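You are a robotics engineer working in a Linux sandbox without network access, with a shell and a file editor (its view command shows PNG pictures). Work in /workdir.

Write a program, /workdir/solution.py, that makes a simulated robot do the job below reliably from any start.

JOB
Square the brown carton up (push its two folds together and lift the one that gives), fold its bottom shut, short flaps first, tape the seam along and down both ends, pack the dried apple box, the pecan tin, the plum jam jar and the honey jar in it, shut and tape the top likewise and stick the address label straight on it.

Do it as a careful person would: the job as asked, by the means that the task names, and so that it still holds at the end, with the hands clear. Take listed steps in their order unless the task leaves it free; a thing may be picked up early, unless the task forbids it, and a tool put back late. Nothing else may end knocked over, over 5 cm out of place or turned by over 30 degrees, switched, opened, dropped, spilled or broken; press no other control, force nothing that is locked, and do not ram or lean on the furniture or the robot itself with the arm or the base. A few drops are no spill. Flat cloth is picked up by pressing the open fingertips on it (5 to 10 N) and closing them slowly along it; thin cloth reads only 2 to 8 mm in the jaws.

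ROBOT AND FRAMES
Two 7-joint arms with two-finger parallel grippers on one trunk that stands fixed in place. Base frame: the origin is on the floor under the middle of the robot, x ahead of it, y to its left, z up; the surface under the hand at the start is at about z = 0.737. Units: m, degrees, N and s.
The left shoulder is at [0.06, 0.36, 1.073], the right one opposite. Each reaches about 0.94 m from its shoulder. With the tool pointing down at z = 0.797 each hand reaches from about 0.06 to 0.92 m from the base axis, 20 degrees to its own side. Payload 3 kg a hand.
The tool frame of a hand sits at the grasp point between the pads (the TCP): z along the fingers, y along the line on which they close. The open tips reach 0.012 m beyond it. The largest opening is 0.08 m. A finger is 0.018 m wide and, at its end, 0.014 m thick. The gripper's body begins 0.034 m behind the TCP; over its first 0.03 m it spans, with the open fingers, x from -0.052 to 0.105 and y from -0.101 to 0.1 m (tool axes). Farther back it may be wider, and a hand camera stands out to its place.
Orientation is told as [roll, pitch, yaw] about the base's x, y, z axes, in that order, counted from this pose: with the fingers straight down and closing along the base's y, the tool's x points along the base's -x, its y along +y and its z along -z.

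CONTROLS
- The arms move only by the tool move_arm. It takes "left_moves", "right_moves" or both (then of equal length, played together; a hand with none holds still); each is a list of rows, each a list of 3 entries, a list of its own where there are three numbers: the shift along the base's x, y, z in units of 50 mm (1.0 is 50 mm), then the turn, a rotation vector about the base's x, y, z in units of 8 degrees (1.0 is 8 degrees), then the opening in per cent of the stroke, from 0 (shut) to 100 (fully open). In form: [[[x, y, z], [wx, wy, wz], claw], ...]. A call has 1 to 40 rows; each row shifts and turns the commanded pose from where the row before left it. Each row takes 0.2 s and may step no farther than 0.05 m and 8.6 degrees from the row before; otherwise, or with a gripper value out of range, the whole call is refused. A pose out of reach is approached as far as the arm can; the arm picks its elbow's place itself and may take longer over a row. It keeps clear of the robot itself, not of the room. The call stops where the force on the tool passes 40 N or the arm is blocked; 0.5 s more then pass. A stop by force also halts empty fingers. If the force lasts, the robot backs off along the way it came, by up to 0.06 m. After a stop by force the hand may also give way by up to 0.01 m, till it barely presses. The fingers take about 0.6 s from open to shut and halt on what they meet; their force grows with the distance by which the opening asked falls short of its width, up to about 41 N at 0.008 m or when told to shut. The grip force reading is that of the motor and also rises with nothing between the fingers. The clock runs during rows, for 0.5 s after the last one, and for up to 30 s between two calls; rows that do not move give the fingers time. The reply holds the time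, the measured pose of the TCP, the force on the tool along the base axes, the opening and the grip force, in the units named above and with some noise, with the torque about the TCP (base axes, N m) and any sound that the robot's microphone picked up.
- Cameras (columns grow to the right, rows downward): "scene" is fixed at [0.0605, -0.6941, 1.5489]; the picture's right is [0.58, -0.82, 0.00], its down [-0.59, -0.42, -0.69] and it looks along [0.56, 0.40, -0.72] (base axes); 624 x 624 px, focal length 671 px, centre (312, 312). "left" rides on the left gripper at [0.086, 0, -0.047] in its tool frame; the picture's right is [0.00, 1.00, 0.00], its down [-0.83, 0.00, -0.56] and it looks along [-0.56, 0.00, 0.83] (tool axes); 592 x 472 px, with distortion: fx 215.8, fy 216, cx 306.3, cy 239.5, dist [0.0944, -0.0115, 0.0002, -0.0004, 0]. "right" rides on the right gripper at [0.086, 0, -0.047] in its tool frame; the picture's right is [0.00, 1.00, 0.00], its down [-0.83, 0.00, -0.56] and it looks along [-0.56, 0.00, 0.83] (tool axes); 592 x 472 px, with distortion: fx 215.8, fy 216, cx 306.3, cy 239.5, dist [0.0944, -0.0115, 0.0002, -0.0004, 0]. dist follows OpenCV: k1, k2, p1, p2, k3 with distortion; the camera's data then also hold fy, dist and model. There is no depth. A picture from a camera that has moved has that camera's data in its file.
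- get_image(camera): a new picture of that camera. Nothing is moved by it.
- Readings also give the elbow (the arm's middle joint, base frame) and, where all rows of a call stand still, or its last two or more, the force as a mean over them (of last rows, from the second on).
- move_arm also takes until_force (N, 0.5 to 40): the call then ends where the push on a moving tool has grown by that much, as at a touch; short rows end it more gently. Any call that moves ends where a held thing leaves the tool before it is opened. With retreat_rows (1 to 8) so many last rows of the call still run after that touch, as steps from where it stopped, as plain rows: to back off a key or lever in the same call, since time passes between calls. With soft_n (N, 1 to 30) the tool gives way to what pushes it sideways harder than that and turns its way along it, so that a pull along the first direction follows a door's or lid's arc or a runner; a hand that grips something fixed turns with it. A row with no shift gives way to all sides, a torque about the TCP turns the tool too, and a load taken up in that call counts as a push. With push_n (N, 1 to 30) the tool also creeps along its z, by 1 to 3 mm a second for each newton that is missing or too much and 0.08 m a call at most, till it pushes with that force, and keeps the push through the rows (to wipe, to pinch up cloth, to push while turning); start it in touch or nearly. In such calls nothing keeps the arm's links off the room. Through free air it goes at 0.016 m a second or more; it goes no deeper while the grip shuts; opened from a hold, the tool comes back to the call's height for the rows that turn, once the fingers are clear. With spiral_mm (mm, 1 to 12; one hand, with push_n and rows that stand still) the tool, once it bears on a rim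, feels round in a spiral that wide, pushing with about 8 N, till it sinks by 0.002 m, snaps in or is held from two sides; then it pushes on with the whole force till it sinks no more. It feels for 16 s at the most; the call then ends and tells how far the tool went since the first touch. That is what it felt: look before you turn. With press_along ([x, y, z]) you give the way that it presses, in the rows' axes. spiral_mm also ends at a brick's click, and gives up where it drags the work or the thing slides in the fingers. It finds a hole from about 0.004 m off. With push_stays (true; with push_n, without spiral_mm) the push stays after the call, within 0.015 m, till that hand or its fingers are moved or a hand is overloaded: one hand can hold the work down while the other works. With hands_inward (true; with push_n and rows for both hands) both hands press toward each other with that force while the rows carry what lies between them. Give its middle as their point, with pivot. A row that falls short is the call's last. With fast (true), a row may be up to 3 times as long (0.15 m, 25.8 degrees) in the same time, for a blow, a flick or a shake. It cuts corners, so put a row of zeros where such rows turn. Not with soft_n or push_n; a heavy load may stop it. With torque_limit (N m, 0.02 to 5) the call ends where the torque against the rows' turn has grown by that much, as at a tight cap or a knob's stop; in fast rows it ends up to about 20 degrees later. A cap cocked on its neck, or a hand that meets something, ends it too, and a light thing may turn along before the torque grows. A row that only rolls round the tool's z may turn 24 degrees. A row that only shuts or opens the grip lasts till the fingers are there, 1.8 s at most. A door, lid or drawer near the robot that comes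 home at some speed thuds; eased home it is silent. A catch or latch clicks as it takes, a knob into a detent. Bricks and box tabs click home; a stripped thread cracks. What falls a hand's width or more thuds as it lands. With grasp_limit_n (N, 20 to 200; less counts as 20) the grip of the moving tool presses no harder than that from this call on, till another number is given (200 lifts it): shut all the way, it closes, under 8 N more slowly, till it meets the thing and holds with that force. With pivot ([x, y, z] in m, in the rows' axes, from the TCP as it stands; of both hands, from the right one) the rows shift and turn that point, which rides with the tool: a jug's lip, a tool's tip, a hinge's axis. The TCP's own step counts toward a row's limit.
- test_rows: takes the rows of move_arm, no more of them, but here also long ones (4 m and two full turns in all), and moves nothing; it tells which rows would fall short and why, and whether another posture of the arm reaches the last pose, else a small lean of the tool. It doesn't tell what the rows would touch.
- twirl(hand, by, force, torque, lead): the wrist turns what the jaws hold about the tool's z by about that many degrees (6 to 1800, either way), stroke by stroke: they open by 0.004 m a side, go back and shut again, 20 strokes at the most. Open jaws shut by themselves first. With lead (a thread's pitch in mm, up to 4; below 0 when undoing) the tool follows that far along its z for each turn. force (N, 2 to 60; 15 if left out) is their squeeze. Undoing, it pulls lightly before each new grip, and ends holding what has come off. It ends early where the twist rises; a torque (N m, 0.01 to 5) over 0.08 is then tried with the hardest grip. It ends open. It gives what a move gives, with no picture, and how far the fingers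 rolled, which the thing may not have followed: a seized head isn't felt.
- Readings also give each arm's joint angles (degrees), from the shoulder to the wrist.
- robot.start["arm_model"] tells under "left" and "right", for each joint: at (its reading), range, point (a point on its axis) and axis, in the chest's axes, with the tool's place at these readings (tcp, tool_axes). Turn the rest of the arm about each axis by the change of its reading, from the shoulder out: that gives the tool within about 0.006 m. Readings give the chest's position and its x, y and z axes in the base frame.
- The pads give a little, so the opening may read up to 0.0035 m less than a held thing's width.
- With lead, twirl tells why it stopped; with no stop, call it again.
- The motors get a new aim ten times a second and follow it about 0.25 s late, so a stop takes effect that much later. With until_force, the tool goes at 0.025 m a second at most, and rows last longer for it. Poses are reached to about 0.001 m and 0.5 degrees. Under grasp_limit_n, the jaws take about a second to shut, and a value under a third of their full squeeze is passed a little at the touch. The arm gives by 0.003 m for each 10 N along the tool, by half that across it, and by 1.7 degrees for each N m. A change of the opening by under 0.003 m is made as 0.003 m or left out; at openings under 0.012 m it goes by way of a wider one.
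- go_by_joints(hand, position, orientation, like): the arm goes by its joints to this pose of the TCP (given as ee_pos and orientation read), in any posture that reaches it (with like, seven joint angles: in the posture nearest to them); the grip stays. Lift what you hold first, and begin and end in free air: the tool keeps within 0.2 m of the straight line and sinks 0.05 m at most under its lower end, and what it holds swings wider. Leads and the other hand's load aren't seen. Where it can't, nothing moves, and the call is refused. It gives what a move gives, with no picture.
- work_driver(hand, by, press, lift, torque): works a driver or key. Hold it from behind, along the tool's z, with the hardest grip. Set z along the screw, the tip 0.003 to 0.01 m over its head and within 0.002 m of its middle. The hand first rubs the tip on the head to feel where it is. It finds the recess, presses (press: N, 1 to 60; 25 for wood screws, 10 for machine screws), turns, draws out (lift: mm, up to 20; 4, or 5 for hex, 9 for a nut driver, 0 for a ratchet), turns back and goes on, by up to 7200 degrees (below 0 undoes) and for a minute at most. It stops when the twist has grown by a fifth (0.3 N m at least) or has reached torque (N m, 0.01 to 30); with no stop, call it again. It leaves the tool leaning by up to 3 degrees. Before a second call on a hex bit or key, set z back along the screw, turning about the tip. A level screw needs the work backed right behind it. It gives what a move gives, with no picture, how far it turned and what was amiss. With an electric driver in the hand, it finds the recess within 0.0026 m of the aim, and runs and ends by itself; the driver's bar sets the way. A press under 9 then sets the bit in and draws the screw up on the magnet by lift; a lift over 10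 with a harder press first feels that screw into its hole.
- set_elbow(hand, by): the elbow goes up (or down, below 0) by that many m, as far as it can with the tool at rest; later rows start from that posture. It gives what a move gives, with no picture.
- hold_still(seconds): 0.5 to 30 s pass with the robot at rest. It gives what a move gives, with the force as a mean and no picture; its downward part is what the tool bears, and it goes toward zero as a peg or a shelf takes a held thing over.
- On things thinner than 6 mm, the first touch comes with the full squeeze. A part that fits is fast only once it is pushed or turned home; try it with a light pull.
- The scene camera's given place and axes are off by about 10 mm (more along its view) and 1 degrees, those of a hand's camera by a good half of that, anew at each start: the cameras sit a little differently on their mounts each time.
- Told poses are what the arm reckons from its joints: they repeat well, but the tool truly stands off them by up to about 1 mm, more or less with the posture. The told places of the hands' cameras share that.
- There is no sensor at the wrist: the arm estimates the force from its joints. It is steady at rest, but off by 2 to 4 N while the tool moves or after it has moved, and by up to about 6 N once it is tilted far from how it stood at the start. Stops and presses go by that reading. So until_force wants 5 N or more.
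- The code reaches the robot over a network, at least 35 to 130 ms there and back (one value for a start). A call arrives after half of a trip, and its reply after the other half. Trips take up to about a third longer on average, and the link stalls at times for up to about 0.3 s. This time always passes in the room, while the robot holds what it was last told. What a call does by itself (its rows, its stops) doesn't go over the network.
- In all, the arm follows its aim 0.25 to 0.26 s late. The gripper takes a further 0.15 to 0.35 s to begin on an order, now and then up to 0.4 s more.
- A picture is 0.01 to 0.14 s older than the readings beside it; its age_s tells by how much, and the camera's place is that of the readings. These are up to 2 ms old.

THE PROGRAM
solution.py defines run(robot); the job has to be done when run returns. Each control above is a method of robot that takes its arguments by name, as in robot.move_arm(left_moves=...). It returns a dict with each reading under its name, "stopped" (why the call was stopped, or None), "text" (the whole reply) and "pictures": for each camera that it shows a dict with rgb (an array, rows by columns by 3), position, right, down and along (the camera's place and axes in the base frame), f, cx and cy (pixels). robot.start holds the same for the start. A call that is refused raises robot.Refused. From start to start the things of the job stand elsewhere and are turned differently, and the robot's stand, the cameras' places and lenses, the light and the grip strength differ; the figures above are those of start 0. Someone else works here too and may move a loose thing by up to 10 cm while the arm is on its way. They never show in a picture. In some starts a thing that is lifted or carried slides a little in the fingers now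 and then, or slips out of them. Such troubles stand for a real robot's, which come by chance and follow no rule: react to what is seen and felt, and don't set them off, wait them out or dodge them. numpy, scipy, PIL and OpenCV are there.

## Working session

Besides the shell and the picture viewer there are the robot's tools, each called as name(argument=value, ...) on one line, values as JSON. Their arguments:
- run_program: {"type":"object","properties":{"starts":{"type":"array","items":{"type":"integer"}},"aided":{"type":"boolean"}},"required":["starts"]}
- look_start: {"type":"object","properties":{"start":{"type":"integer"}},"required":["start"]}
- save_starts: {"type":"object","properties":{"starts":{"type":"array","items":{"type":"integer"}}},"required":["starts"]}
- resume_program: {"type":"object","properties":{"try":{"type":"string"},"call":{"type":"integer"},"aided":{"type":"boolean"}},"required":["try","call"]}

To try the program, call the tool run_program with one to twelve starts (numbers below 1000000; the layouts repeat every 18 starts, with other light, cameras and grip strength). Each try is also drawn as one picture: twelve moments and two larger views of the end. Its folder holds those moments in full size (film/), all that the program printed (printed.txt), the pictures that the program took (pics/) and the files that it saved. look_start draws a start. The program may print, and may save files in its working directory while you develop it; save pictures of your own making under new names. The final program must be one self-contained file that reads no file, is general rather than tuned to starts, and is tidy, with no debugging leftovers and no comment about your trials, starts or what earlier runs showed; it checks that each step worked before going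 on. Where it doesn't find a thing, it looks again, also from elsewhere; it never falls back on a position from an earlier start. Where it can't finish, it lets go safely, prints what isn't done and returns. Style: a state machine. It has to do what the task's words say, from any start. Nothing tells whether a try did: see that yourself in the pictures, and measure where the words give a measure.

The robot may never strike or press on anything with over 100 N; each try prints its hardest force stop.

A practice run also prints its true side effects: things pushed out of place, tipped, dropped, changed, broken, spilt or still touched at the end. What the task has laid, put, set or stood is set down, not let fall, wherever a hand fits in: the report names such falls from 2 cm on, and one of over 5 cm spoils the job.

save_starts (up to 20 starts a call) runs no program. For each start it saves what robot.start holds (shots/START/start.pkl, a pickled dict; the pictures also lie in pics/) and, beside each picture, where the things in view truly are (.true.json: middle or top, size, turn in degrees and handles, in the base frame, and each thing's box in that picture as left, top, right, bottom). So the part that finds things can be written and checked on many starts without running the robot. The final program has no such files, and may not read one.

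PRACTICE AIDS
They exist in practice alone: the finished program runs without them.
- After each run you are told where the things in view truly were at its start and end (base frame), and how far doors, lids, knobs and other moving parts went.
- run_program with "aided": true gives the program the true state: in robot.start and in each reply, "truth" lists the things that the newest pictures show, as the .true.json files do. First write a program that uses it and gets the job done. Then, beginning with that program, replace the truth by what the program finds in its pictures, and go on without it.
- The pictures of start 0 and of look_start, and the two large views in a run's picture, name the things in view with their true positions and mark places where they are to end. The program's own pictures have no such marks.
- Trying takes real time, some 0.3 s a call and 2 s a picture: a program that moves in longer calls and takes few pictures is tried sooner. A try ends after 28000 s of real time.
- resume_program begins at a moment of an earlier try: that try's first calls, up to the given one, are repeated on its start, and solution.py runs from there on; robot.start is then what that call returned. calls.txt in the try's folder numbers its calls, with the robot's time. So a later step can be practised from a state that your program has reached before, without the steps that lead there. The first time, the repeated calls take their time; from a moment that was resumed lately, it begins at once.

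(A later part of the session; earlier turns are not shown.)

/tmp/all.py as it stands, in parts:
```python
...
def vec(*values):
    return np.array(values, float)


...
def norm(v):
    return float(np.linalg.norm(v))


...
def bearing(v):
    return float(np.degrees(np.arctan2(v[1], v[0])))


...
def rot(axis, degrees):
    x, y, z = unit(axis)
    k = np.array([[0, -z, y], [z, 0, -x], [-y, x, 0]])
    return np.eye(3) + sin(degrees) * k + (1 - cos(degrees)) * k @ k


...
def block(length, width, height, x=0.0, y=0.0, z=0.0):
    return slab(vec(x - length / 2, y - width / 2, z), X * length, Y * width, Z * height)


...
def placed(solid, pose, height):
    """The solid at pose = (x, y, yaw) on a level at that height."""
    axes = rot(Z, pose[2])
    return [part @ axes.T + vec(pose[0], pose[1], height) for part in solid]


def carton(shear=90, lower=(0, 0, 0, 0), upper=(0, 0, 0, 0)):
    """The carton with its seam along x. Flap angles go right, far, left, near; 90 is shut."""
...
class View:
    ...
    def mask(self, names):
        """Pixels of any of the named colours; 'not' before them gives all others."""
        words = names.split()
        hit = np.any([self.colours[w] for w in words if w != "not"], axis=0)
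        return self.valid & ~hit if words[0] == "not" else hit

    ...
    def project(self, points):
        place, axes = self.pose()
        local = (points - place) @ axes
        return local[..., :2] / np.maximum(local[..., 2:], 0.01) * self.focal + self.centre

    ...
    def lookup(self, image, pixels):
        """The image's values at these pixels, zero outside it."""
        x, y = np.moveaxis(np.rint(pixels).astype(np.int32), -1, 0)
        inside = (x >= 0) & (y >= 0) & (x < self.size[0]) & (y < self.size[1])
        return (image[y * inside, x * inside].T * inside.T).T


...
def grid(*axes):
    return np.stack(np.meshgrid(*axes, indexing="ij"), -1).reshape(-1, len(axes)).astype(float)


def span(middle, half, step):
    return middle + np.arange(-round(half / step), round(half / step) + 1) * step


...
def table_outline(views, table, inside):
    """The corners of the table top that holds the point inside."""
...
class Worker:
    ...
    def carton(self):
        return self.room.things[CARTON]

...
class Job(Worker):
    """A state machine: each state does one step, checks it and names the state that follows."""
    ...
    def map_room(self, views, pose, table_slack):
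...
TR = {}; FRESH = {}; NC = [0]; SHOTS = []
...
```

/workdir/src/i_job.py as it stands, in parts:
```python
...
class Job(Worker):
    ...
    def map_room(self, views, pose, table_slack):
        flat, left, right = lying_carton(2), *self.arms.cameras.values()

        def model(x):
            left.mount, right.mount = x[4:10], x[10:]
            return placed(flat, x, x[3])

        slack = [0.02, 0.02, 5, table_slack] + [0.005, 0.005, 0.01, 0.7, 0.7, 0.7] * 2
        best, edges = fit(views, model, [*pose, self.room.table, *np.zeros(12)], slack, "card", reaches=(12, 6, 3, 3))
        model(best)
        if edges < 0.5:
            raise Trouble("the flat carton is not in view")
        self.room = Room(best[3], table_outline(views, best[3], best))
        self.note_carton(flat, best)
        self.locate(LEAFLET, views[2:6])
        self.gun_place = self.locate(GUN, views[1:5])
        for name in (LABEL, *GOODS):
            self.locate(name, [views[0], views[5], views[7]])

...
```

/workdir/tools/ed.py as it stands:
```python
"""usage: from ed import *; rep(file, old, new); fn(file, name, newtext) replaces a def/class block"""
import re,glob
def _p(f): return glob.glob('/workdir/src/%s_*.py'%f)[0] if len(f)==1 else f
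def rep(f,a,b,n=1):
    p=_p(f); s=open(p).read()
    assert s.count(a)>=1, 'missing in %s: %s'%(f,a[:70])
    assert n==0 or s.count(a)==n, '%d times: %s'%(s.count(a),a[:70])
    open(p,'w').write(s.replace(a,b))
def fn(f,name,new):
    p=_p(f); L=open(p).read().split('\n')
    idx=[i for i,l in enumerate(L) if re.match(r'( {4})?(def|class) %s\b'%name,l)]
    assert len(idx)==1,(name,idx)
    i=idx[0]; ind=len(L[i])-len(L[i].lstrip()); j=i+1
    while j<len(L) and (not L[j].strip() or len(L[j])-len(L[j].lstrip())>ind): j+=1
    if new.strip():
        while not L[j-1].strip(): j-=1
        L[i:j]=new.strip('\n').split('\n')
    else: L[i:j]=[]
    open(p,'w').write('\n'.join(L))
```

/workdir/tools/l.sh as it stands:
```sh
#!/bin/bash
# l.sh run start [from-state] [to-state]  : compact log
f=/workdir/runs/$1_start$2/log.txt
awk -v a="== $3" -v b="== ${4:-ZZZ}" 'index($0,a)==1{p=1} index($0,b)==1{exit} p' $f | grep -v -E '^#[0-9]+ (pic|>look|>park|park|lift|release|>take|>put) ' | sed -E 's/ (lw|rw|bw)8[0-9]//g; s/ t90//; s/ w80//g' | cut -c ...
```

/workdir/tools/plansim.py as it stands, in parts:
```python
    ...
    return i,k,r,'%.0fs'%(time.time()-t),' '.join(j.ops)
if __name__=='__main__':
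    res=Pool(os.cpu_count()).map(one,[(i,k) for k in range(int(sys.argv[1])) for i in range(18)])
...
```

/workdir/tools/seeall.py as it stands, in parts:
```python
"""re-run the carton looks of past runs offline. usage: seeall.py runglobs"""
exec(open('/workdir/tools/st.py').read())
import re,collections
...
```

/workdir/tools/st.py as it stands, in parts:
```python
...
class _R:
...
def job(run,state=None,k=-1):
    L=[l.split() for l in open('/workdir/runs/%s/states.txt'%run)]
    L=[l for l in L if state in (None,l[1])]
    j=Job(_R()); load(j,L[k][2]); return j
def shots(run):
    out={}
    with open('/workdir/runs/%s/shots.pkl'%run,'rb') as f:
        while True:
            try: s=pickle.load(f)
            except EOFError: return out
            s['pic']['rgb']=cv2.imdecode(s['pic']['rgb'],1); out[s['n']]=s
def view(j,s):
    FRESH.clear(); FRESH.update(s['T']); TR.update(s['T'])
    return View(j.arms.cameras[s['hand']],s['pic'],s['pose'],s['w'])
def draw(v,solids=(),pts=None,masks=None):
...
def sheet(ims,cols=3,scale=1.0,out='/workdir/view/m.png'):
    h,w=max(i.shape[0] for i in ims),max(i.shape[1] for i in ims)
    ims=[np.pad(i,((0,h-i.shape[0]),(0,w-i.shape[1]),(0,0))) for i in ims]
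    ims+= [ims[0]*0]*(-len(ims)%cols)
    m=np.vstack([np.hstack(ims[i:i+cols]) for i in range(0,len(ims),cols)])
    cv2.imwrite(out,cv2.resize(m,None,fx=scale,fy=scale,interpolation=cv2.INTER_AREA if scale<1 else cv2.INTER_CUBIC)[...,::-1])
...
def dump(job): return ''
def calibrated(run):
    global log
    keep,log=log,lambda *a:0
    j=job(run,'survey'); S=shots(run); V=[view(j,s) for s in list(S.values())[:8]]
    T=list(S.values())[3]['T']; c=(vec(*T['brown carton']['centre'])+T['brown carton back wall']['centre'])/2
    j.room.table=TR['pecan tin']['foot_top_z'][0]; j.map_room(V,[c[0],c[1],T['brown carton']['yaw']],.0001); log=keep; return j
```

View /workdir/view/m.png

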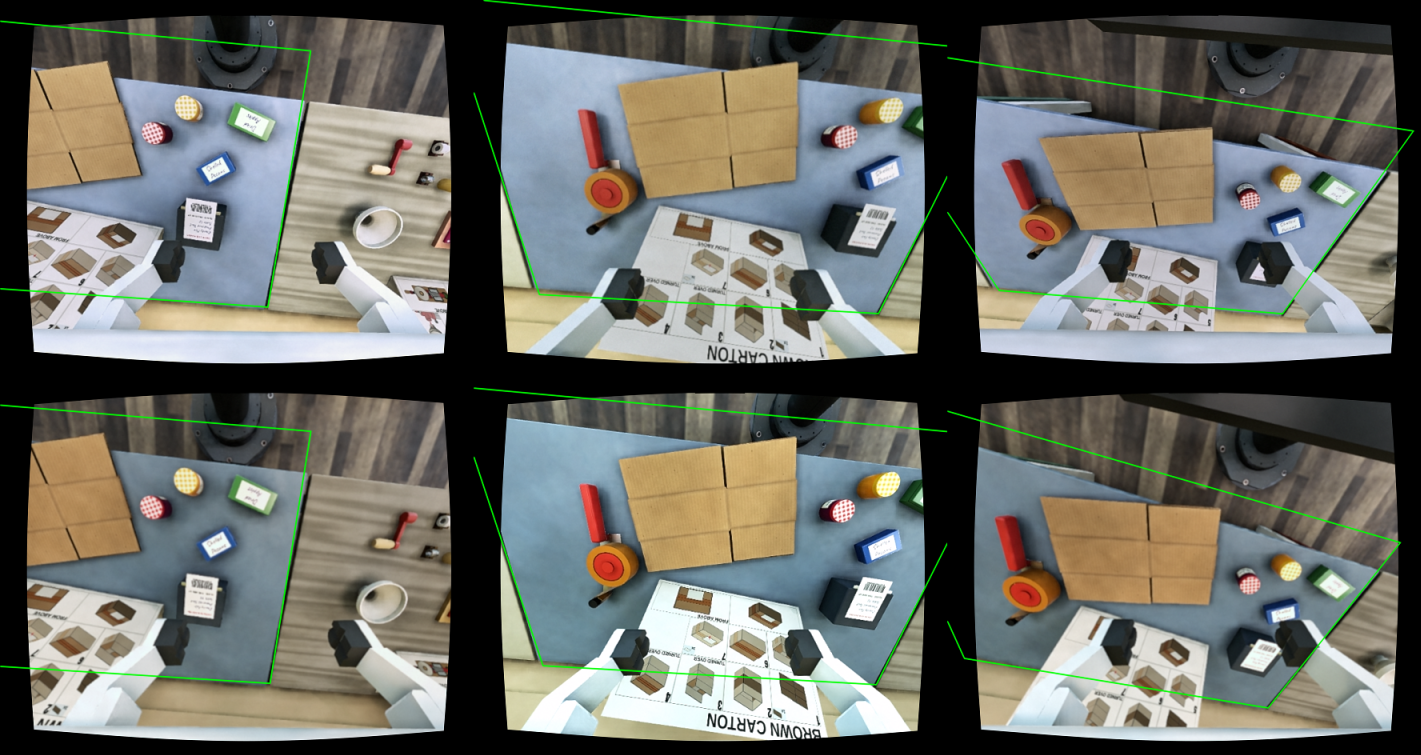

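```bash
cd /workdir && cat src/c_vision.py
```

```text
# --------------------------------------------------------------------------- pictures

CAMERA_AT = vec(0.086, 0, -0.047)
CAMERA_AXES = rot(Y, -34.1) @ rot(Z, 90)
USUAL_TABLE = 0.74


def hues(rgb):
    """Log red/green and log blue/green: the colour without its brightness."""
    level = np.log(rgb + 4.0)
    return level[..., ::2] - level[..., 1:2]


def commonest(hue):
    if len(hue) < 100:
        raise Trouble("the table and the carton are not in view")
    close = np.linalg.norm(hue[::5, None] - hue, axis=2) < 0.06
    return np.median(hue[close[close.sum(1).argmax()]], 0)


class Camera:
    """What is learnt about one hand camera: its mount's error, its colour cast and how it shows table and card."""

    def __init__(self):
        self.mount = np.zeros(6)
        self.gain = np.ones(3, np.float32)
        self.table_hue = self.card_hue = None

    def balance(self, samples):
        """Learn the colours from samples that are mostly table and card."""
        hue = hues(samples[samples.mean(1) > 55])
        warmth = hue @ vec(0.4, -0.92)
        card, table = commonest(hue[warmth > 0.26]), commonest(hue[warmth < 0.1])
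        cast = vec(0.57 * card[0] - 0.115, 0.2 * (card[1] + table[1]) + 0.06)
        self.gain = np.exp(-np.float32([cast[0], 0, cast[1]]))
        self.table_hue, self.card_hue = table - cast, card - cast


class View:
    """One undistorted picture of a hand camera, sorted into colours."""

    def __init__(self, camera, picture, hand_pose, opening):
        self.camera = camera
        self.told_place = np.array(picture["position"], float)
        told = np.array([picture[k] for k in ("right", "down", "along")], float).T
        self.told_axes = Rotation.from_matrix(told).as_matrix()
        self.focal = vec(picture["f"], picture.get("fy", picture["f"]))
        self.centre = vec(picture["cx"], picture["cy"])
        lens = np.array([[self.focal[0], 0, self.centre[0]], [0, self.focal[1], self.centre[1]], [0, 0, 1]])
        raw = np.asarray(picture["rgb"], np.float32)
        self.size = raw.shape[1::-1]
        maps = cv2.initUndistortRectifyMap(lens, vec(*picture.get("dist", [0] * 5)), None, lens, self.size, cv2.CV_32F)
        rgb = np.clip(cv2.remap(raw, *maps, cv2.INTER_CUBIC), 0, 255)
        framed = cv2.erode(cv2.remap(np.ones(raw.shape[:2], np.uint8), *maps, cv2.INTER_NEAREST), np.ones((5, 5)))
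        self.valid = (framed > 0) & ~self.cover(self.fingers(hand_pose, opening))
        if camera.table_hue is None:
            pixels = self.project(grid(span(0.6, 0.2, 0.01), span(-0.2, 0.45, 0.01), [USUAL_TABLE]))
            camera.balance(self.lookup(cv2.blur(rgb, (5, 5)), pixels)[self.lookup(self.valid, pixels)])
        self.rgb = rgb * camera.gain
        self.colours = self.sort_colours()

    @staticmethod
    def fingers(hand_pose, opening):
        place, axes = hand_pose
        parts = []
        for s in (1, -1):
            rings = [[(x, s * (opening / 2 + y), z) for x in (-0.016, 0.016) for y in (-0.006, thick)]
                     for z, thick in ((0.019, 0.021), (-0.05, 0.04))]
            parts.append(np.array(rings) @ axes.T + place)
        return parts

    def sort_colours(self):
        sharp, soft = (cv2.GaussianBlur(self.rgb, (0, 0), blur) for blur in (0.8, 2.5))
        table, card = self.camera.table_hue, self.camera.card_hue
        off_table, off_card = (np.linalg.norm(hues(sharp) - hue, axis=2) for hue in (table, card))
        plain = self.valid & ((off_table < 0.06) | (off_card < 0.1))
        level = np.percentile(sharp.mean(2)[plain], 70) if plain.sum() > 2000 else 135.0

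        def polar(rgb):
            a, b = np.moveaxis(hues(rgb), 2, 0)
            return np.degrees(np.arctan2(b, a)), np.hypot(a, b), rgb.mean(2) / level

        def tinted(image, first, last, weakest, darkest):
            return ((image[0] - first) % 360 < last - first) & (image[1] > weakest) & (image[2] > darkest)

        sharp, soft = polar(sharp), polar(soft)
        _, strength, light = sharp
        white = (strength < np.minimum(0.2, 1.5 * off_table)) & (light > min(1.2, 205 / level))
        cream = tinted(soft, -112, -62, 0.12, min(1.25, 200 / level))
        colours = {
            "table": (off_table < 0.15) & (light > 0.3) & (light < 1.5) & ~white,
            "card": tinted(sharp, bearing(card) - 18, bearing(card) + 18, 0.52 * norm(card), 0.15)
            & (strength < norm(card) + 0.31),
            "orange": tinted(sharp, -95, -42, max(0.68, norm(card) + 0.22), 0.15),
            "red": tinted(sharp, -45, 40, 0.5, 0.25) | tinted(sharp, -58, -45, 0.9, 0.25),
            "green": tinted(sharp, -172, -108, 0.3, 0.09) & (off_table > 0.2),
            "blue": tinted(sharp, 100, 165, 0.36, 0.15) & (off_table > 0.2),
            "plum": tinted(sharp, -20, 48, 0.5, 0.09),
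            "pink": tinted(soft, -52, 30, 0.1, 0.85) & (soft[1] < 0.6),
            "cream": cream,
            "white": white,
            "dark": light < 0.55,
        }
        return {name: mask & self.valid for name, mask in colours.items()}

    def into(self, solid):
        """Within an open carton, let its shaded card stand in for the table."""
        shade = self.cover(solid) & self.mask("dark") & self.mask("not green blue plum")
        self.colours["table"] |= shade
        self.colours["orange"] &= ~shade

    def mask(self, names):
        """Pixels of any of the named colours; 'not' before them gives all others."""
        words = names.split()
        hit = np.any([self.colours[w] for w in words if w != "not"], axis=0)
        return self.valid & ~hit if words[0] == "not" else hit

    def pose(self):
        mount = self.camera.mount
        return self.told_place + self.told_axes @ mount[:3], self.told_axes @ matrix(mount[3:])

    def project(self, points):
        place, axes = self.pose()
        local = (points - place) @ axes
        return local[..., :2] / np.maximum(local[..., 2:], 0.01) * self.focal + self.centre

    def cover(self, solid):
        """The pixels that the solid would cover."""
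        image = np.zeros(self.size[::-1], np.uint8)
        for part in solid:
            corners = np.round(16 * self.project(part.reshape(-1, 3))).astype(np.int32)
            cv2.fillConvexPoly(image, cv2.convexHull(corners), 1, shift=4)
        return image > 0

    def lookup(self, image, pixels):
        """The image's values at these pixels, zero outside it."""
        x, y = np.moveaxis(np.rint(pixels).astype(np.int32), -1, 0)
        inside = (x >= 0) & (y >= 0) & (x < self.size[0]) & (y < self.size[1])
        return (image[y * inside, x * inside].T * inside.T).T


# --------------------------------------------------------------------------- model fitting

def corners_of(solid):
    return np.concatenate([part.reshape(-1, 3) for part in solid])


def outline(view, solid, spacing=5.0):
    """Points of the solid's outline: (corner, corner, share) each, their pixels and outward normals."""
    first, second, start = [], [], 0
    for part in solid:
        k = part.shape[1]
        ring = np.arange(k) + start
        first += [ring, ring + k, ring]
        second += [np.roll(ring, -1), np.roll(ring, -1) + k, ring + k]
        start += 2 * k
    first, second = np.concatenate(first), np.concatenate(second)
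    corners = corners_of(solid)
    flat = view.project(corners)
    run = flat[second] - flat[first]
    length = np.linalg.norm(run, axis=1)
    count = np.clip(np.round(length / spacing), 0, 60).astype(int)
    edge = np.repeat(np.arange(len(count)), count)
    share = ((np.arange(len(edge)) - np.repeat(np.cumsum(count) - count, count) + 0.5) / count[edge])[:, None]
    pixels = view.project(corners[first[edge]] * (1 - share) + corners[second[edge]] * share)
    normals = run[edge, ::-1] * (1, -1) / length[edge, None]
    free = np.ones((2, len(edge)), bool)
    probes = np.array([pixels + 0.05 * normals, pixels - 0.05 * normals])
    for part in solid:
        hull = cv2.convexHull(view.project(part.reshape(-1, 3)).astype(np.float32))[:, 0].astype(float)
        inward = (np.roll(hull, -1, 0) - hull)[:, ::-1] * (-1, 1)
        free &= ~(probes @ inward.T > (hull * inward).sum(1)).all(2)
    normals *= np.where(free[0], 1, -1)[:, None]
    cover = view.cover(solid)
    keep = (free[0] ^ free[1]) & view.lookup(view.valid & ~cover, pixels + 4 * normals)
    keep &= view.lookup(view.valid & cover, pixels - 4 * normals)
    return (first[edge][keep], second[edge][keep], share[keep]), pixels[keep], normals[keep]


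def find_edges(view, pixels, normals, inner, outer, reach):
    """How far along each normal the inner colours give way to the outer ones (nan: nowhere)."""
    if not len(pixels):
        return np.zeros(0)
    steps = np.arange(-reach - 5, reach + 6)
    lines = pixels[:, None] + steps[None, :, None] * normals[:, None]
    is_in, is_out = (view.lookup(view.mask(names), lines).astype(float) for names in (inner, outer))
    at = np.arange(5, len(steps) - 5)
    score = sum(is_in[:, at - k] for k in range(1, 5)) * sum(is_out[:, at + k] for k in range(1, 5)) / 16
    best = (score - 0.2 * (steps[at] / reach) ** 2).argmax(1)
    rows = np.arange(len(pixels))
    near = lines[rows[:, None], best[:, None] + np.arange(1, 10)].astype(np.float32)
    profile = cv2.remap(view.rgb, near[..., 0], near[..., 1], cv2.INTER_LINEAR)
    inside, outside = profile[:, :2].mean(1), profile[:, -2:].mean(1)
    grey = outside / (np.linalg.norm(outside, axis=1, keepdims=True) + 1e-6)
    change = inside - outside
    change -= 0.85 * grey * (change * grey).sum(1, keepdims=True)
    drop = np.maximum(-np.diff((profile * change[:, None]).sum(2)), 0) ** 2
    fine = (drop * (np.arange(8) - 3.5)).sum(1) / (drop.sum(1) + 1e-6)
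    return np.where(score[rows, best] >= 0.5, steps[at][best] + fine, np.nan)


def fit(views, model, guess, slack, inner, outer="table", reaches=(10, 5, 3)):
    """Adjust the numbers of a model, each within about its slack, to the outlines in the views.

    Returns them and the share of the outline that was found where the model has it.
    """
    guess, slack = np.array(guess, float), np.array(slack, float)
    shift = np.zeros(len(guess))
    for reach in reaches:
        solid = model(guess + shift * slack)
        marks, total = [], 0
        for view in views:
            (i, j, share), pixels, normals = outline(view, solid)
            offset = find_edges(view, pixels, normals, inner, outer, reach)
            ok = np.isfinite(offset)
            total += len(ok)
            marks.append((view, i[ok], j[ok], share[ok], normals[ok], (pixels * normals).sum(1)[ok] + offset[ok]))

        def misses(s):
            corners = corners_of(model(guess + s * slack))
            return np.concatenate([(v.project(corners[i] * (1 - t) + corners[j] * t) * n).sum(1) - seen
                                   for v, i, j, t, n, seen in marks])

        here = misses(shift)
        slope = np.array([(misses(shift + 0.01 * e) - here) / 0.01 for e in np.eye(len(shift))]).T
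        for scale in np.geomspace(reach / 2, max(0.6, reach / 6), 6):
            weighted = slope.T / (1 + (here / scale) ** 2)
            shift -= np.linalg.solve(weighted @ slope + 2 * np.eye(len(shift)), weighted @ here + 2 * shift)
            here = misses(shift)
    fit.debug = here  #DEV
    return guess + shift * slack, (np.abs(here) < 1.5).sum() / max(total, 20)


def scores(views, probes, poses, height):
    """How well each pose (x, y, yaw) puts the probes (points, colours, weight) on their colours."""
    total = np.zeros(len(poses))
    c, s = cos(poses[:, 2:]), sin(poses[:, 2:])
    for points, names, weight in probes:
        x, y, z = np.asarray(points, float).reshape(-1, 3).T
        world = np.stack([poses[:, :1] + c * x - s * y, poses[:, 1:2] + s * x + c * y, height + z + 0 * c], -1)
        hits = seen = 0
        for view in views:
            code = view.lookup(view.valid + view.mask(names).astype(np.uint8), view.project(world))
            hits, seen = hits + (code > 1).sum(1), seen + (code > 0).sum(1)
        total += weight * hits / np.maximum(seen, 0.7 * len(x))
    return total


def grid(*axes):
    return np.stack(np.meshgrid(*axes, indexing="ij"), -1).reshape(-1, len(axes)).astype(float)


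def span(middle, half, step):
    return middle + np.arange(-round(half / step), round(half / step) + 1) * step


def search(views, probes, poses, height):
    score = scores(views, probes, poses, height)
    return poses[score.argmax()], score.max()


def frame(length, width, z, count=5):
    """Points round a rectangle."""
    along, across = np.linspace(-1, 1, count) * 0.8, (-1, 1)
    return np.vstack([grid(along, across, [0]), grid(across, along, [0])]) * (length / 2, width / 2, 0) + Z * z


def circle(radius, z):
    return drum(radius, 0, z=z)[0, ::2]
```

```bash
cd /workdir && sed -n 1,130p src/d_things.py
```

```text
# --------------------------------------------------------------------------- the things

class Shape:
    """One way that a thing can rest: its solid, the blocks that bound it and the colours on and round it."""

    def __init__(self, solid, probes, turns, inner, outer="table", bounds=None):
        self.solid, self.probes, self.turns = solid, probes, turns
        self.inner, self.outer, self.bounds = inner, outer, bounds or solid
        self.size = np.ptp(corners_of(solid), axis=0)

    def find(self, views, table, places):
        """The best match among the places (x, y, 0) on a table of that height."""
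        first = scores(views, self.probes[:2], places, table)
        poses = (places[np.argsort(-first)[:500], None] + grid([0], [0], self.turns)).reshape(-1, 3)
        score, matches = scores(views, self.probes, poses, table), []
        while len(matches) < 4 and score.max() >= (0.45 if matches else 0):
            guess = poses[score.argmax()]
            pose, edges = fit(views, lambda p: placed(self.solid, p, table), guess, (0.01, 0.01, 8),
                              self.inner, self.outer)
            met = [scores(views, [probe], pose[None], table)[0] for probe in self.probes]
            weakest = min(share / probe[2] for share, probe in zip(met, self.probes) if probe[2] > 0.25)
            matches.append(Found(self, pose, table, (0.6 * sum(met) + 0.4 * edges) * min(1, 0.7 + weakest)))
            score[np.linalg.norm((poses - guess)[:, :2], axis=1) < 0.05] = 0
        return max(matches, key=lambda match: match.trust)


class Frame:
    """A level frame on the table."""

    def __init__(self, pose, table):
        self.pose, self.yaw = vec(*pose[:3]), pose[2]
        self.origin, self.axes = vec(pose[0], pose[1], table), rot(Z, pose[2])

    def at(self, x, y, z):
        return self.origin + self.axes @ vec(x, y, z)

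    def moved(self, along):
        return Frame([*self.at(along, 0, 0)[:2], self.yaw], self.origin[2])

    def __call__(self, *poses):
        """These tool poses, given in this frame, in the base frame."""
        return [(self.origin + self.axes @ place, self.axes @ axes) for place, axes in poses]

    def local(self, points):
        return (points - self.origin) @ self.axes


class Found(Frame):
    """Where a thing was seen, and how far the pictures bear that out (0 to 1)."""

    def __init__(self, shape, pose, table, trust):
        super().__init__(pose, table)
        self.shape, self.trust = shape, trust
        self.blocks = placed(shape.bounds, pose, table)


def box_shape(length, width, height, colour):
    probes = [(frame(length - 0.012, width - 0.008, height - 0.004), colour, 0.4),
              (grid(span(0, 0.04, 0.01), (-0.01, 0.01), [height / 2]), colour + " white", 0.3),
              (frame(length + 0.04, width + 0.04, height / 2), "not " + colour, 0.3)]
    bounds = [block(length + 0.005, width + 0.005, height)]
    return Shape([block(length, width, height)], probes, range(0, 180, 10), "not table card", bounds=bounds)


def jar_shape(top):
    probes = [(np.vstack([circle(0.008, JAR_HEIGHT), circle(0.016, JAR_HEIGHT)]), top, 0.5),
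              (circle(0.02, JAR_HEIGHT / 2), "not table", 0.2),
              (circle(0.042, JAR_HEIGHT), "not white " + top, 0.3)]
    bounds = [drum(JAR_RADIUS + 0.004, JAR_HEIGHT)]
    return Shape([drum(JAR_RADIUS, JAR_HEIGHT)], probes, [0], "not table", bounds=bounds)


def lying_jar_shape(colour):
    probes = [(frame(0.044, 0.036, JAR_RADIUS), colour, 0.4), (circle(0.012, JAR_RADIUS), colour + " white cream", 0.3),
              (circle(0.052, JAR_RADIUS), "not " + colour, 0.3)]
    solid = resting([drum(JAR_RADIUS, JAR_HEIGHT, z=-JAR_HEIGHT / 2)], rot(Y, 90))
    return Shape(solid, probes, range(0, 180, 10), "not table", bounds=[block(0.062, 0.056, 2 * JAR_RADIUS)])


def gun_shape():
    """The origin is the middle of the roll; x points to the nose."""
    handle = block(0.127, 0.021, 0.027, -0.1255, -0.027, 0.016)
    probes = [(circle(0.02, 0.057), "red", 0.3), (circle(0.047, 0.056), "orange", 0.3),
              (grid(span(-0.13, 0.05, 0.01), [-0.027], [0.04]), "red", 0.4)]
    bounds = [drum(0.058, 0.058), handle, block(0.08, 0.06, 0.058, 0.08, -0.045)]
    return Shape([drum(0.054, 0.049, z=0.006), handle], probes, range(0, 360, 4), "orange red", bounds=bounds)


def label_shape():
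    """The label on its feeder; x points from its free end into the feeder."""
    probes = [(frame(0.104, 0.068, FEEDER_HEIGHT), "white", 0.5),
              (frame(0.14, 0.1, FEEDER_HEIGHT), "table dark card", 0.5)]
    return Shape([block(0.115, 0.077, 0.001, z=FEEDER_HEIGHT)], probes, range(-72, 73, 6), "white", "table dark card",
                 [block(0.142, 0.12, FEEDER_HEIGHT + 0.003, 0.014)])


def laid_label_shape():
    probes = [(frame(0.104, 0.068, 0), "white", 0.5), (frame(0.14, 0.1, 0), "not white", 0.5)]
    return Shape([block(0.115, 0.077, 0.001)], probes, range(-90, 90, 6), "white", "not white")


def leaflet_shape():
    """The origin is the middle of its lower edge; x points to where it leans."""
    up = vec(sin(28), 0, cos(28))
    across = span(0, 0.2, 0.025)
    probes = [(grid([0], (-0.02, 0, 0.02), [0]) + up * 0.015, "white", 0.05),
              (grid([-0.015], (-0.02, 0, 0.02), [0]), "table card", 0.05),
              (np.vstack([grid([0], across, [0]) + up * rise for rise in (0.015, 0.04)]), "white", 0.4),
              (grid([-0.015], across, [0]), "table card", 0.3),
              (grid([0.01], (-0.25, -0.235, 0.235, 0.25), [0]), "not white", 0.2)]
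    board, with_stand = (slab(-Y * 0.211, Y * 0.422, up * 0.3, np.cross(Y, up) * depth) for depth in (0.003, 0.17))
    return Shape([board], probes, range(-45, 46, 3), "white", bounds=[with_stand])


JAR_RADIUS, JAR_HEIGHT, FEEDER_HEIGHT = 0.0255, 0.057, 0.075
APPLES, PECANS, JAM, HONEY = GOODS = ("dried apple box", "pecan tin", "plum jam jar", "honey jar")
CARTON, GUN, LABEL, LEAFLET = "carton", "tape gun", "address label", "leaflet"
SHAPES = {
    APPLES: [box_shape(0.105, 0.052, 0.034, "green"), box_shape(0.105, 0.034, 0.052, "green")],
    PECANS: [box_shape(0.09, 0.054, 0.03, "blue"), box_shape(0.09, 0.03, 0.054, "blue")],
    JAM: [jar_shape("pink"), lying_jar_shape("plum"), jar_shape("plum")],
    HONEY: [jar_shape("cream"), lying_jar_shape("orange"), jar_shape("orange")],
    GUN: [gun_shape()],
    LABEL: [label_shape()],
    LEAFLET: [leaflet_shape()],
}
LAID_LABEL = laid_label_shape()
```

```bash
cd /workdir && cat > tools/outl.py <<'E'
exec(open('/workdir/tools/st.py').read())
from multiprocessing import Pool
def one(r):
    try:
        S=shots(r)
        if len(S)<8 or list(S)[7]>22: return None
        j,V=cal(r)
    except Exception as e: return None
    t=table_outline(V,j.room.table,j.carton.pose)[0]
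    d,w=norm(t[1]-t[0]),norm(t[2]-t[1]); yaw=bearing(t[1]-t[0]); P=(t@rot(Z,yaw))
    return int(r.split('start')[1])%18,r,d,w,yaw,P[:,0].min(),P[:,1].min(),P[:,1].max()
def cal(r):
    j=Job(_R()); S=shots(r); V=[view(j,s) for s in list(S.values())[:8]]
    T=list(S.values())[3]['T']; c=(vec(*T['brown carton']['centre'])+T['brown carton back wall']['centre'])/2
    j.room.table=TR['pecan tin']['foot_top_z'][0]; j.locate=lambda *a:None
    j.map_room(V,[c[0],c[1],T['brown carton']['yaw']],.0001); return j,V
if __name__=='__main__':
    runs={}
    for d in sorted(glob.glob('/workdir/runs/*/shots.pkl')):
        r=d.split('/')[-2]
        if open('/workdir/runs/%s/states.txt'%r).read().startswith('0 survey'): runs[r.split('_')[1]]=r
    R=sorted(x for x in Pool(8).map(one,list(runs.values())) if x)
    pickle.dump([x[1] for x in R],open('/tmp/surveys.pkl','wb'))
    for L in range(18):
        print(L,' | '.join('%s %.2fx%.2f y%.0f near%.2f [%.2f %.2f]'%(x[1].replace('_start',':'),*x[2:]) for x in R if x[0]==L))
E
nproc; time OMP_NUM_THREADS=1 python3 tools/outl.py
```

```text
2Traceback (most recent call last):
  File "/workdir/tools/outl.py", line 21, in <module>
    if open('/workdir/runs/%s/states.txt'%r).read().startswith('0 survey'): runs[r.split('_')[1]]=r
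       ~~~~^^^^^^^^^^^^^^^^^^^^^^^^^^^^^^^^^
FileNotFoundError: [Errno 2] No such file or directory: '/workdir/runs/056_start3/states.txt'

real	0m0.363s
user	0m0.314s
sys	0m0.033s
```

```bash
cd /workdir && sed -i "s#if open('/workdir/runs/%s/states.txt'%r)#if os.path.exists('/workdir/runs/%s/states.txt'%r) and open('/workdir/runs/%s/states.txt'%r)#; s/Pool(8)/Pool(2)/" tools/outl.py && time OMP_NUM_THREADS=1 python3 tools/outl.py
```

```text
0 059:0 0.70x1.20 y-6 near0.43 [-0.82 0.39] | 069:1008 0.70x1.20 y-6 near0.43 [-0.81 0.39]
1 060:1 0.70x1.20 y-4 near0.47 [-0.91 0.29] | 063:19 0.69x1.20 y-4 near0.47 [-0.90 0.29] | 068:1063 0.69x1.20 y-4 near0.47 [-0.91 0.29] | 072:1009 0.69x1.20 y-4 near0.47 [-0.90 0.29]
2 063:20 0.70x1.20 y3 near0.39 [-0.75 0.44]
3 049:3 0.70x1.20 y2 near0.46 [-0.79 0.41]
4 063:22 0.70x1.20 y7 near0.46 [-0.81 0.39] | 071:1012 0.70x1.20 y7 near0.46 [-0.81 0.39]
5 063:23 0.69x1.19 y0 near0.41 [-0.82 0.37]
6 062:6 0.69x1.19 y5 near0.32 [-0.89 0.30] | 063:24 0.69x1.19 y5 near0.32 [-0.89 0.31] | 071:1014 0.69x1.19 y5 near0.32 [-0.89 0.31] | 072:1032 0.69x1.20 y5 near0.31 [-0.89 0.31]
7 
8 068:1070 0.70x1.20 y5 near0.36 [-0.85 0.35]
9 063:27 0.70x1.20 y-5 near0.39 [-0.92 0.28] | 071:1017 0.69x1.20 y-5 near0.40 [-0.92 0.27] | 072:1035 0.70x1.20 y-5 near0.40 [-0.92 0.28]
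10 068:1072 0.69x1.20 y5 near0.33 [-0.87 0.32]
11 070:1001 0.70x1.20 y-4 near0.42 [-0.87 0.33]
12 
13 068:1003 0.70x1.20 y1 near0.43 [-0.86 0.34]
14 062:14 0.69x1.20 y-6 near0.39 [-0.93 0.26] | 063:32 0.70x1.20 y-6 near0.39 [-0.93 0.26] | 071:1040 0.70x1.20 y-6 near0.38 [-0.94 0.26] | 072:1004 0.70x1.20 y-6 near0.38 [-0.94 0.26] | 072:1022 0.79x1.21 y-4 near0.29 [-0.96 0.24] | 072:1058 0.77x1.20 y-4 near0.31 [-0.97 0.24]
15 059:15 0.70x1.20 y-1 near0.49 [-0.93 0.27] | 070:1023 0.70x1.20 y-1 near0.49 [-0.93 0.27]
16 
17 062:17 0.69x1.20 y-1 near0.32 [-0.86 0.34] | 063:35 0.69x1.20 y-1 near0.32 [-0.86 0.34] | 068:1007 0.69x1.20 y-1 near0.32 [-0.86 0.34] | 071:1025 0.69x1.20 y-1 near0.32 [-0.86 0.34] | 072:1043 0.70x1.20 y-1 near0.32 [-0.86 0.34]
real	0m32.149s
user	0m56.275s
sys	0m2.926s
```

```bash
cd /workdir && cat > /tmp/e.py <<'E'
exec(open('/workdir/tools/ed.py').read())
fn('d','table_outline','''def table_outline(views, table):
    """The corners of the table's top: it lies where the most of its colour and the least of others is seen."""
    xs, ys, best = span(0.75, 0.6, 0.01), span(-0.2, 0.9, 0.01), []
    says = [1.0 * view.mask("table") - view.mask("not table white card") for view in views]
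    for yaw in range(-20, 21):
        cells = grid(xs, ys, [table]) @ rot(Z, yaw).T
        votes = np.sign(sum(view.lookup(say, view.project(cells)) for view, say in zip(views, says)))
        score = cv2.blur(np.maximum(votes, -0.5).reshape(len(xs), -1), (119, 69), borderType=cv2.BORDER_CONSTANT)
        best.append((score.max(), *cells[score.argmax(), :2], yaw))
    return placed([block(0.7, 1.2, 1.0, z=-0.5)], max(best)[1:], table)[0]
''')
rep('i','table_outline(views, best[3], best)','table_outline(views, best[3])')
E
python3 /tmp/e.py; sed -i 's/table_outline(V,j.room.table,j.carton.pose)/table_outline(V,j.room.table)/; s/%s %.2fx%.2f y%.0f near%.2f \[%.2f %.2f\]/%s y%.0f n%.2f l%.2f/; s/\*x\[2:\]/x[4],x[5],x[7]/' tools/outl.py; time OMP_NUM_THREADS=1 python3 tools/outl.py; tail -20 src/d_things.py | head -8
```

```text
0 059:0 y-5 n0.42 l0.37 | 069:1008 y-6 n0.43 l0.38
1 060:1 y-4 n0.46 l0.30 | 063:19 y-4 n0.46 l0.29 | 068:1063 y-4 n0.46 l0.30 | 072:1009 y-4 n0.46 l0.30
2 063:20 y2 n0.39 l0.46
3 049:3 y2 n0.46 l0.41
4 063:22 y7 n0.45 l0.39 | 071:1012 y7 n0.45 l0.38
5 063:23 y0 n0.40 l0.37
6 062:6 y5 n0.31 l0.30 | 063:24 y5 n0.31 l0.31 | 071:1014 y6 n0.30 l0.30 | 072:1032 y6 n0.30 l0.30
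7 
8 068:1070 y5 n0.35 l0.35
9 063:27 y-4 n0.38 l0.27 | 071:1017 y-5 n0.39 l0.27 | 072:1035 y-4 n0.39 l0.26
10 068:1072 y5 n0.32 l0.32
11 070:1001 y-3 n0.41 l0.31
12 
13 068:1003 y0 n0.43 l0.35
14 062:14 y-6 n0.38 l0.27 | 063:32 y-6 n0.38 l0.26 | 071:1040 y-6 n0.38 l0.26 | 072:1004 y-5 n0.37 l0.25 | 072:1022 y-6 n0.38 l0.26 | 072:1058 y-6 n0.38 l0.26
15 059:15 y-1 n0.49 l0.27 | 070:1023 y-1 n0.48 l0.26
16 
17 062:17 y0 n0.31 l0.33 | 063:35 y-1 n0.31 l0.34 | 068:1007 y-1 n0.31 l0.33 | 071:1025 y0 n0.31 l0.32 | 072:1043 y-1 n0.31 l0.33
    JAM: [jar_shape("pink"), lying_jar_shape("plum"), jar_shape("plum")],
    HONEY: [jar_shape("cream"), lying_jar_shape("orange"), jar_shape("orange")],
    GUN: [gun_shape()],
    LABEL: [label_shape()],
    LEAFLET: [leaflet_shape()],
}
LAID_LABEL = laid_label_shape()

real	0m41.780s
user	1m15.236s
sys	0m2.461s
```

```bash
cd /workdir && cat > /tmp/e.py <<'E'
exec(open('/workdir/tools/ed.py').read())
fn('d','table_outline','''def table_outline(views, table):
    """The corners of the table's top: it lies where the most of its colour and the least of others is seen."""
    xs, ys, poses, score = span(0.75, 0.6, 0.01), span(-0.2, 0.9, 0.01), [], []
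    says = [1.0 * view.mask("table") - view.mask("not table white card") for view in views]
    for yaw in range(-20, 21):
        cells = grid(xs, ys, [table]) @ rot(Z, yaw).T
        votes = np.sign(sum(view.lookup(say, view.project(cells)) for view, say in zip(views, says)))
        score.append(cv2.blur(votes.reshape(len(xs), -1), (121, 71), borderType=cv2.BORDER_CONSTANT).ravel())
        poses.append(cells + Z * (yaw - table))
    pose = np.array(poses)[score > np.max(score) - 0.006].mean(0)
    return placed([block(0.695, 1.2, 1.0, z=-0.5)], pose, table)[0]
''')
E
python3 /tmp/e.py; sed -i 's/y%.0f n%.2f l%.2f/y%.1f n%.3f l%.2f/' tools/outl.py; OMP_NUM_THREADS=1 python3 tools/outl.py
```

```text
0 059:0 y-5.0 n0.433 l0.37 | 069:1008 y-5.3 n0.433 l0.38
1 060:1 y-3.7 n0.466 l0.29 | 063:19 y-3.0 n0.463 l0.28 | 068:1063 y-3.7 n0.466 l0.29 | 072:1009 y-3.8 n0.471 l0.29
2 063:20 y2.3 n0.393 l0.45
3 049:3 y1.5 n0.470 l0.42
4 063:22 y7.0 n0.458 l0.39 | 071:1012 y7.0 n0.462 l0.39
5 063:23 y-0.5 n0.410 l0.38
6 062:6 y5.4 n0.313 l0.30 | 063:24 y5.0 n0.318 l0.31 | 071:1014 y5.7 n0.309 l0.30 | 072:1032 y5.7 n0.309 l0.30
7 
8 068:1070 y5.0 n0.357 l0.35
9 063:27 y-4.3 n0.393 l0.27 | 071:1017 y-4.5 n0.398 l0.27 | 072:1035 y-4.0 n0.392 l0.26
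10 068:1072 y5.0 n0.332 l0.32
11 070:1001 y-3.0 n0.422 l0.31
12 
13 068:1003 y0.5 n0.433 l0.35
14 062:14 y-5.7 n0.386 l0.26 | 063:32 y-5.0 n0.382 l0.25 | 071:1040 y-5.0 n0.382 l0.25 | 072:1004 y-5.0 n0.377 l0.25 | 072:1022 y-6.0 n0.388 l0.26 | 072:1058 y-5.5 n0.383 l0.25
15 059:15 y-1.0 n0.492 l0.27 | 070:1023 y-1.0 n0.492 l0.26
16 
17 062:17 y0.0 n0.313 l0.33 | 063:35 y-0.7 n0.316 l0.34 | 068:1007 y-0.7 n0.316 l0.34 | 071:1025 y0.0 n0.313 l0.33 | 072:1043 y-0.7 n0.316 l0.34
```

```bash
cd /workdir && grep -E "see leaflet|TROUBLE|^==" runs/072_start1009/log.txt | cut -c1-110 | head -40; W=170 tools/l.sh 072 1009 tape_bottom | grep -E "^==|tape |see carton|far|near|snap|rip" | cut -c1-200 | head -40
cat > /tmp/t.py <<'E'
exec(open('/workdir/tools/outl.py').read().split('if __name__')[0])
j,V=cal('072_start1009')
print([ (c.table_hue,c.card_hue,c.gain) for c in j.arms.cameras.values()])
sheet([draw(v) for v in V[2:5]]+[draw(v,masks='white') for v in V[2:5]],3,0.8)
E
python3 /tmp/t.py
```

```text
== survey @0 t0 real0
   see leaflet 0.857,-0.385,0.996 trust 0.57 shape0  
   see leaflet 0.940,-0.290,-45.000 trust 0.45 shape0 err 86,95 -46.0 
   see leaflet 0.850,-0.250,0.963 trust 0.59 shape0 err -4,135 -0.0 
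   see leaflet 0.540,0.020,9.000 trust 0.38 shape0 err -314,405 8.0 
   see leaflet 0.859,-0.270,-2.254 trust 0.41 shape0 err 5,115 -3.3 
   see leaflet 0.847,-0.320,6.840 trust 0.45 shape0 err -7,64 5.8 
   see leaflet 0.540,0.010,6.000 trust 0.37 shape0 err -314,395 5.0 
TROUBLE survey the leaflet is nowhere to be seen
== survey @34 t65 real66
   see leaflet 0.854,-0.385,-0.778 trust 0.54 shape0 err -0,-0 -1.8 
   see leaflet 0.940,-0.290,-42.000 trust 0.46 shape0 err 86,95 -43.0 
   see leaflet 0.850,-0.250,1.037 trust 0.55 shape0 err -4,135 0.0 
   see leaflet 0.540,0.020,9.000 trust 0.38 shape0 err -314,405 8.0 
   see leaflet 0.530,0.020,-3.000 trust 0.36 shape0 err -324,405 -4.0 
   see leaflet 0.750,-0.510,-45.000 trust 0.39 shape0 err -104,-125 -46.0 
   see leaflet 0.540,0.000,9.000 trust 0.33 shape0 err -314,385 8.0 
TROUBLE survey the leaflet is nowhere to be seen
== survey @67 t130 real132
   see leaflet 0.854,-0.385,0.945 trust 0.59 shape0 err 0,-1 -0.1 
   see leaflet 0.940,-0.290,-45.000 trust 0.45 shape0 err 86,95 -46.0 
   see leaflet 0.851,-0.280,1.088 trust 0.58 shape0 err -3,105 0.1 
   see leaflet 0.540,0.010,9.000 trust 0.38 shape0 err -314,395 8.0 
   see leaflet 0.530,-0.080,0.000 trust 0.37 shape0 err -324,305 -1.0 
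   see leaflet 0.840,-0.242,8.126 trust 0.45 shape0 err -14,142 7.1 
   see leaflet 0.540,-0.020,6.000 trust 0.37 shape0 err -314,365 5.0 
TROUBLE survey the leaflet is nowhere to be seen
== survey @101 t196 real200
   see leaflet 0.855,-0.385,0.361 trust 0.58 shape0 err 1,-0 -0.6 
   see leaflet 0.950,-0.280,-42.000 trust 0.45 shape0 err 96,105 -43.0 
   see leaflet 0.850,-0.260,1.018 trust 0.61 shape0 err -4,125 0.0 
   see leaflet 0.540,0.060,-6.000 trust 0.37 shape0 err -314,445 -7.0 
   see leaflet 0.856,-0.310,-2.761 trust 0.38 shape0 err 2,75 -3.8 
   see leaflet 0.858,-0.440,-1.325 trust 0.41 shape0 err 4,-55 -2.3 
   see leaflet 0.540,0.010,6.000 trust 0.37 shape0 err -314,395 5.0 
TROUBLE survey the leaflet is nowhere to be seen
== survey @136 t263 real268
   see leaflet 0.854,-0.385,0.821 trust 0.63 shape0 err -0,-1 -0.2 
   see leaflet 0.854,-0.385,0.815 trust 0.63 shape0 err -0,-1 -0.2 
== lay_out @163 t315 real323
== tape_bottom @285 t570 real654
   see carton 0.605,-0.299,-3.210 [52.9 52.9] trust 0.70 err 1,2 yaw -0.2 | bbf53 fbf53 rbf88
   see tape gun 0.749,-0.703,350.619 trust 0.87 shape0 err 1,0 -0.4 
   see tape gun 0.750,-0.704,350.268 trust 0.81 shape0 err 2,-1 -0.7 
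#311 lay_tape R 807,-313,1078 F3,2,-4 w22 M0.2,0.1,0.6 c598,-387,884 y-3  
#312 lay_tape R 805,-314,1079 F4,1,-4 w22 M0.3,0.2,0.6 c598,-387,884 y-3  
#315 lay_tape R 787,-312,1126 F9,-1,-2 w22 M0.3,-0.8,0.5 c598,-387,884 y-3 !! heard: rip 
#316 lay_tape R 704,-308,1145 F4,0,-3 w22 M0.2,0.3,0.7 c598,-387,884 y-3 !! heard: rip 
#317 lay_tape R 704,-308,1144 F4,0,2 w22 M0.1,0.2,0.7 e12 c598,-387,884 y-3 !! stopped in row 6 (right hand): the force on the tool changed by as much as was asked; the c
   far 122.6 higher 0.9
#318 lay_tape R 691,-307,1133 F5,1,10 w22 M-0.1,0.6,0.7 c598,-387,884 y-3 !! heard: rip 
#319 lay_tape L 554,-296,988 F-1,2,0 c598,-387,884 y-3  
#320 lay_tape L 564,-147,1007 F-1,2,0 c598,-387,884 y-3  
#327 lay_tape R 378,-289,1094 F7,-1,3 w22 M0.2,-0.5,0.9 c598,-387,884 y-3 !! heard: rip, rip, rip 
#328 lay_tape R 323,-286,1063 F5,1,-0 w22 M-0.1,0.4,0.8 c598,-387,884 y-3 !! heard: rip 
#332 meet_wall R 333,-286,1062 F-2,0,-1 w22 M0.1,1.0,0.4 c598,-387,884 y-3 !! heard: rip 
   near -122.1
#333 lay_tape R 331,-286,1026 F-4,-0,-2 w22 M0.2,1.1,0.5 c598,-387,884 y-3 !! heard: rip 
#334 lay_tape R 346,-288,1041 F-4,-0,-3 w22 M0.3,1.3,0.4 c598,-387,884 y-3  
#335 lay_tape R 354,-288,1047 F-1,2,-1 w22 M0.1,1.3,0.7 c598,-387,884 y-3  
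#336 lay_tape R 363,-288,1054 F-2,-2,-1 w22 M0.1,1.1,0.5 c598,-387,884 y-3  
#337 lay_tape R 372,-288,1059 F-3,0,-3 w22 M0.2,1.1,0.4 c599,-387,884 y-2 !! heard: snap 
== tape_bottom @345 t680 real846
   see carton 0.605,-0.299,-2.752 [53.1 52.9] trust 0.65 err 0,1 yaw -0.8 |
   see tape gun 0.749,-0.704,350.392 trust 0.87 shape0 err 0,1 0.4 
   see tape gun 0.749,-0.705,350.121 trust 0.81 shape0 err 1,-0 0.1 
#370 lay_tape R 807,-313,1078 F4,1,-2 w22 M0.1,0.2,0.6 c599,-388,884 y-2  
#371 lay_tape R 805,-313,1078 F5,-0,-2 w22 M0.1,0.2,0.7 c599,-388,884 y-2  
#374 lay_tape R 787,-312,1125 F9,-1,-2 w22 M0.3,-0.8,0.5 c599,-388,884 y-2 !! heard: rip 
#375 lay_tape R 704,-308,1144 F5,-0,-1 w22 M-0.1,0.3,0.8 c599,-388,884 y-2 !! heard: rip 
#376 lay_tape R 705,-308,1144 F4,1,1 w22 M0.1,0.2,0.7 e12 c599,-388,884 y-2 !! stopped in row 5 (right hand): the force on the tool changed by as much as was asked; the c
   far 123.1 higher 1.1
#377 lay_tape R 690,-306,1133 F6,0,9 w22 M0.2,0.7,0.9 e3 c599,-388,884 y-2 !! heard: rip 
#378 lay_tape L 555,-297,988 F-1,1,-0 c599,-388,884 y-2  
#379 lay_tape L 561,-148,1006 F-1,1,0 c599,-388,884 y-2  
#380 >approach L 608,-229,1023 F-1,2,1 c599,-388,884 y-2 !! heard: rip 
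#386 lay_tape R 378,-291,1094 F4,-1,3 w22 M0.2,-0.6,0.7 c599,-387,884 y-2 !! heard: rip, rip, rip 
#387 lay_tape R 323,-289,1062 F5,-1,-2 w22 M0.1,0.5,0.9 c599,-387,884 y-2 !! heard: rip 
   near -121.8
#391 lay_tape R 332,-289,1026 F-1,-2,-1 w22 M0.1,1.1,0.6 c602,-388,884 y-2 !! heard: rip 
[(array([-0.2,  0.2]), array([ 0.2, -0.5]), array([1., 1., 1.], dtype=float32)), (array([-0.1,  0.2]), array([ 0.2, -0.5]), array([1., 1., 1.], dtype=float32))]
```

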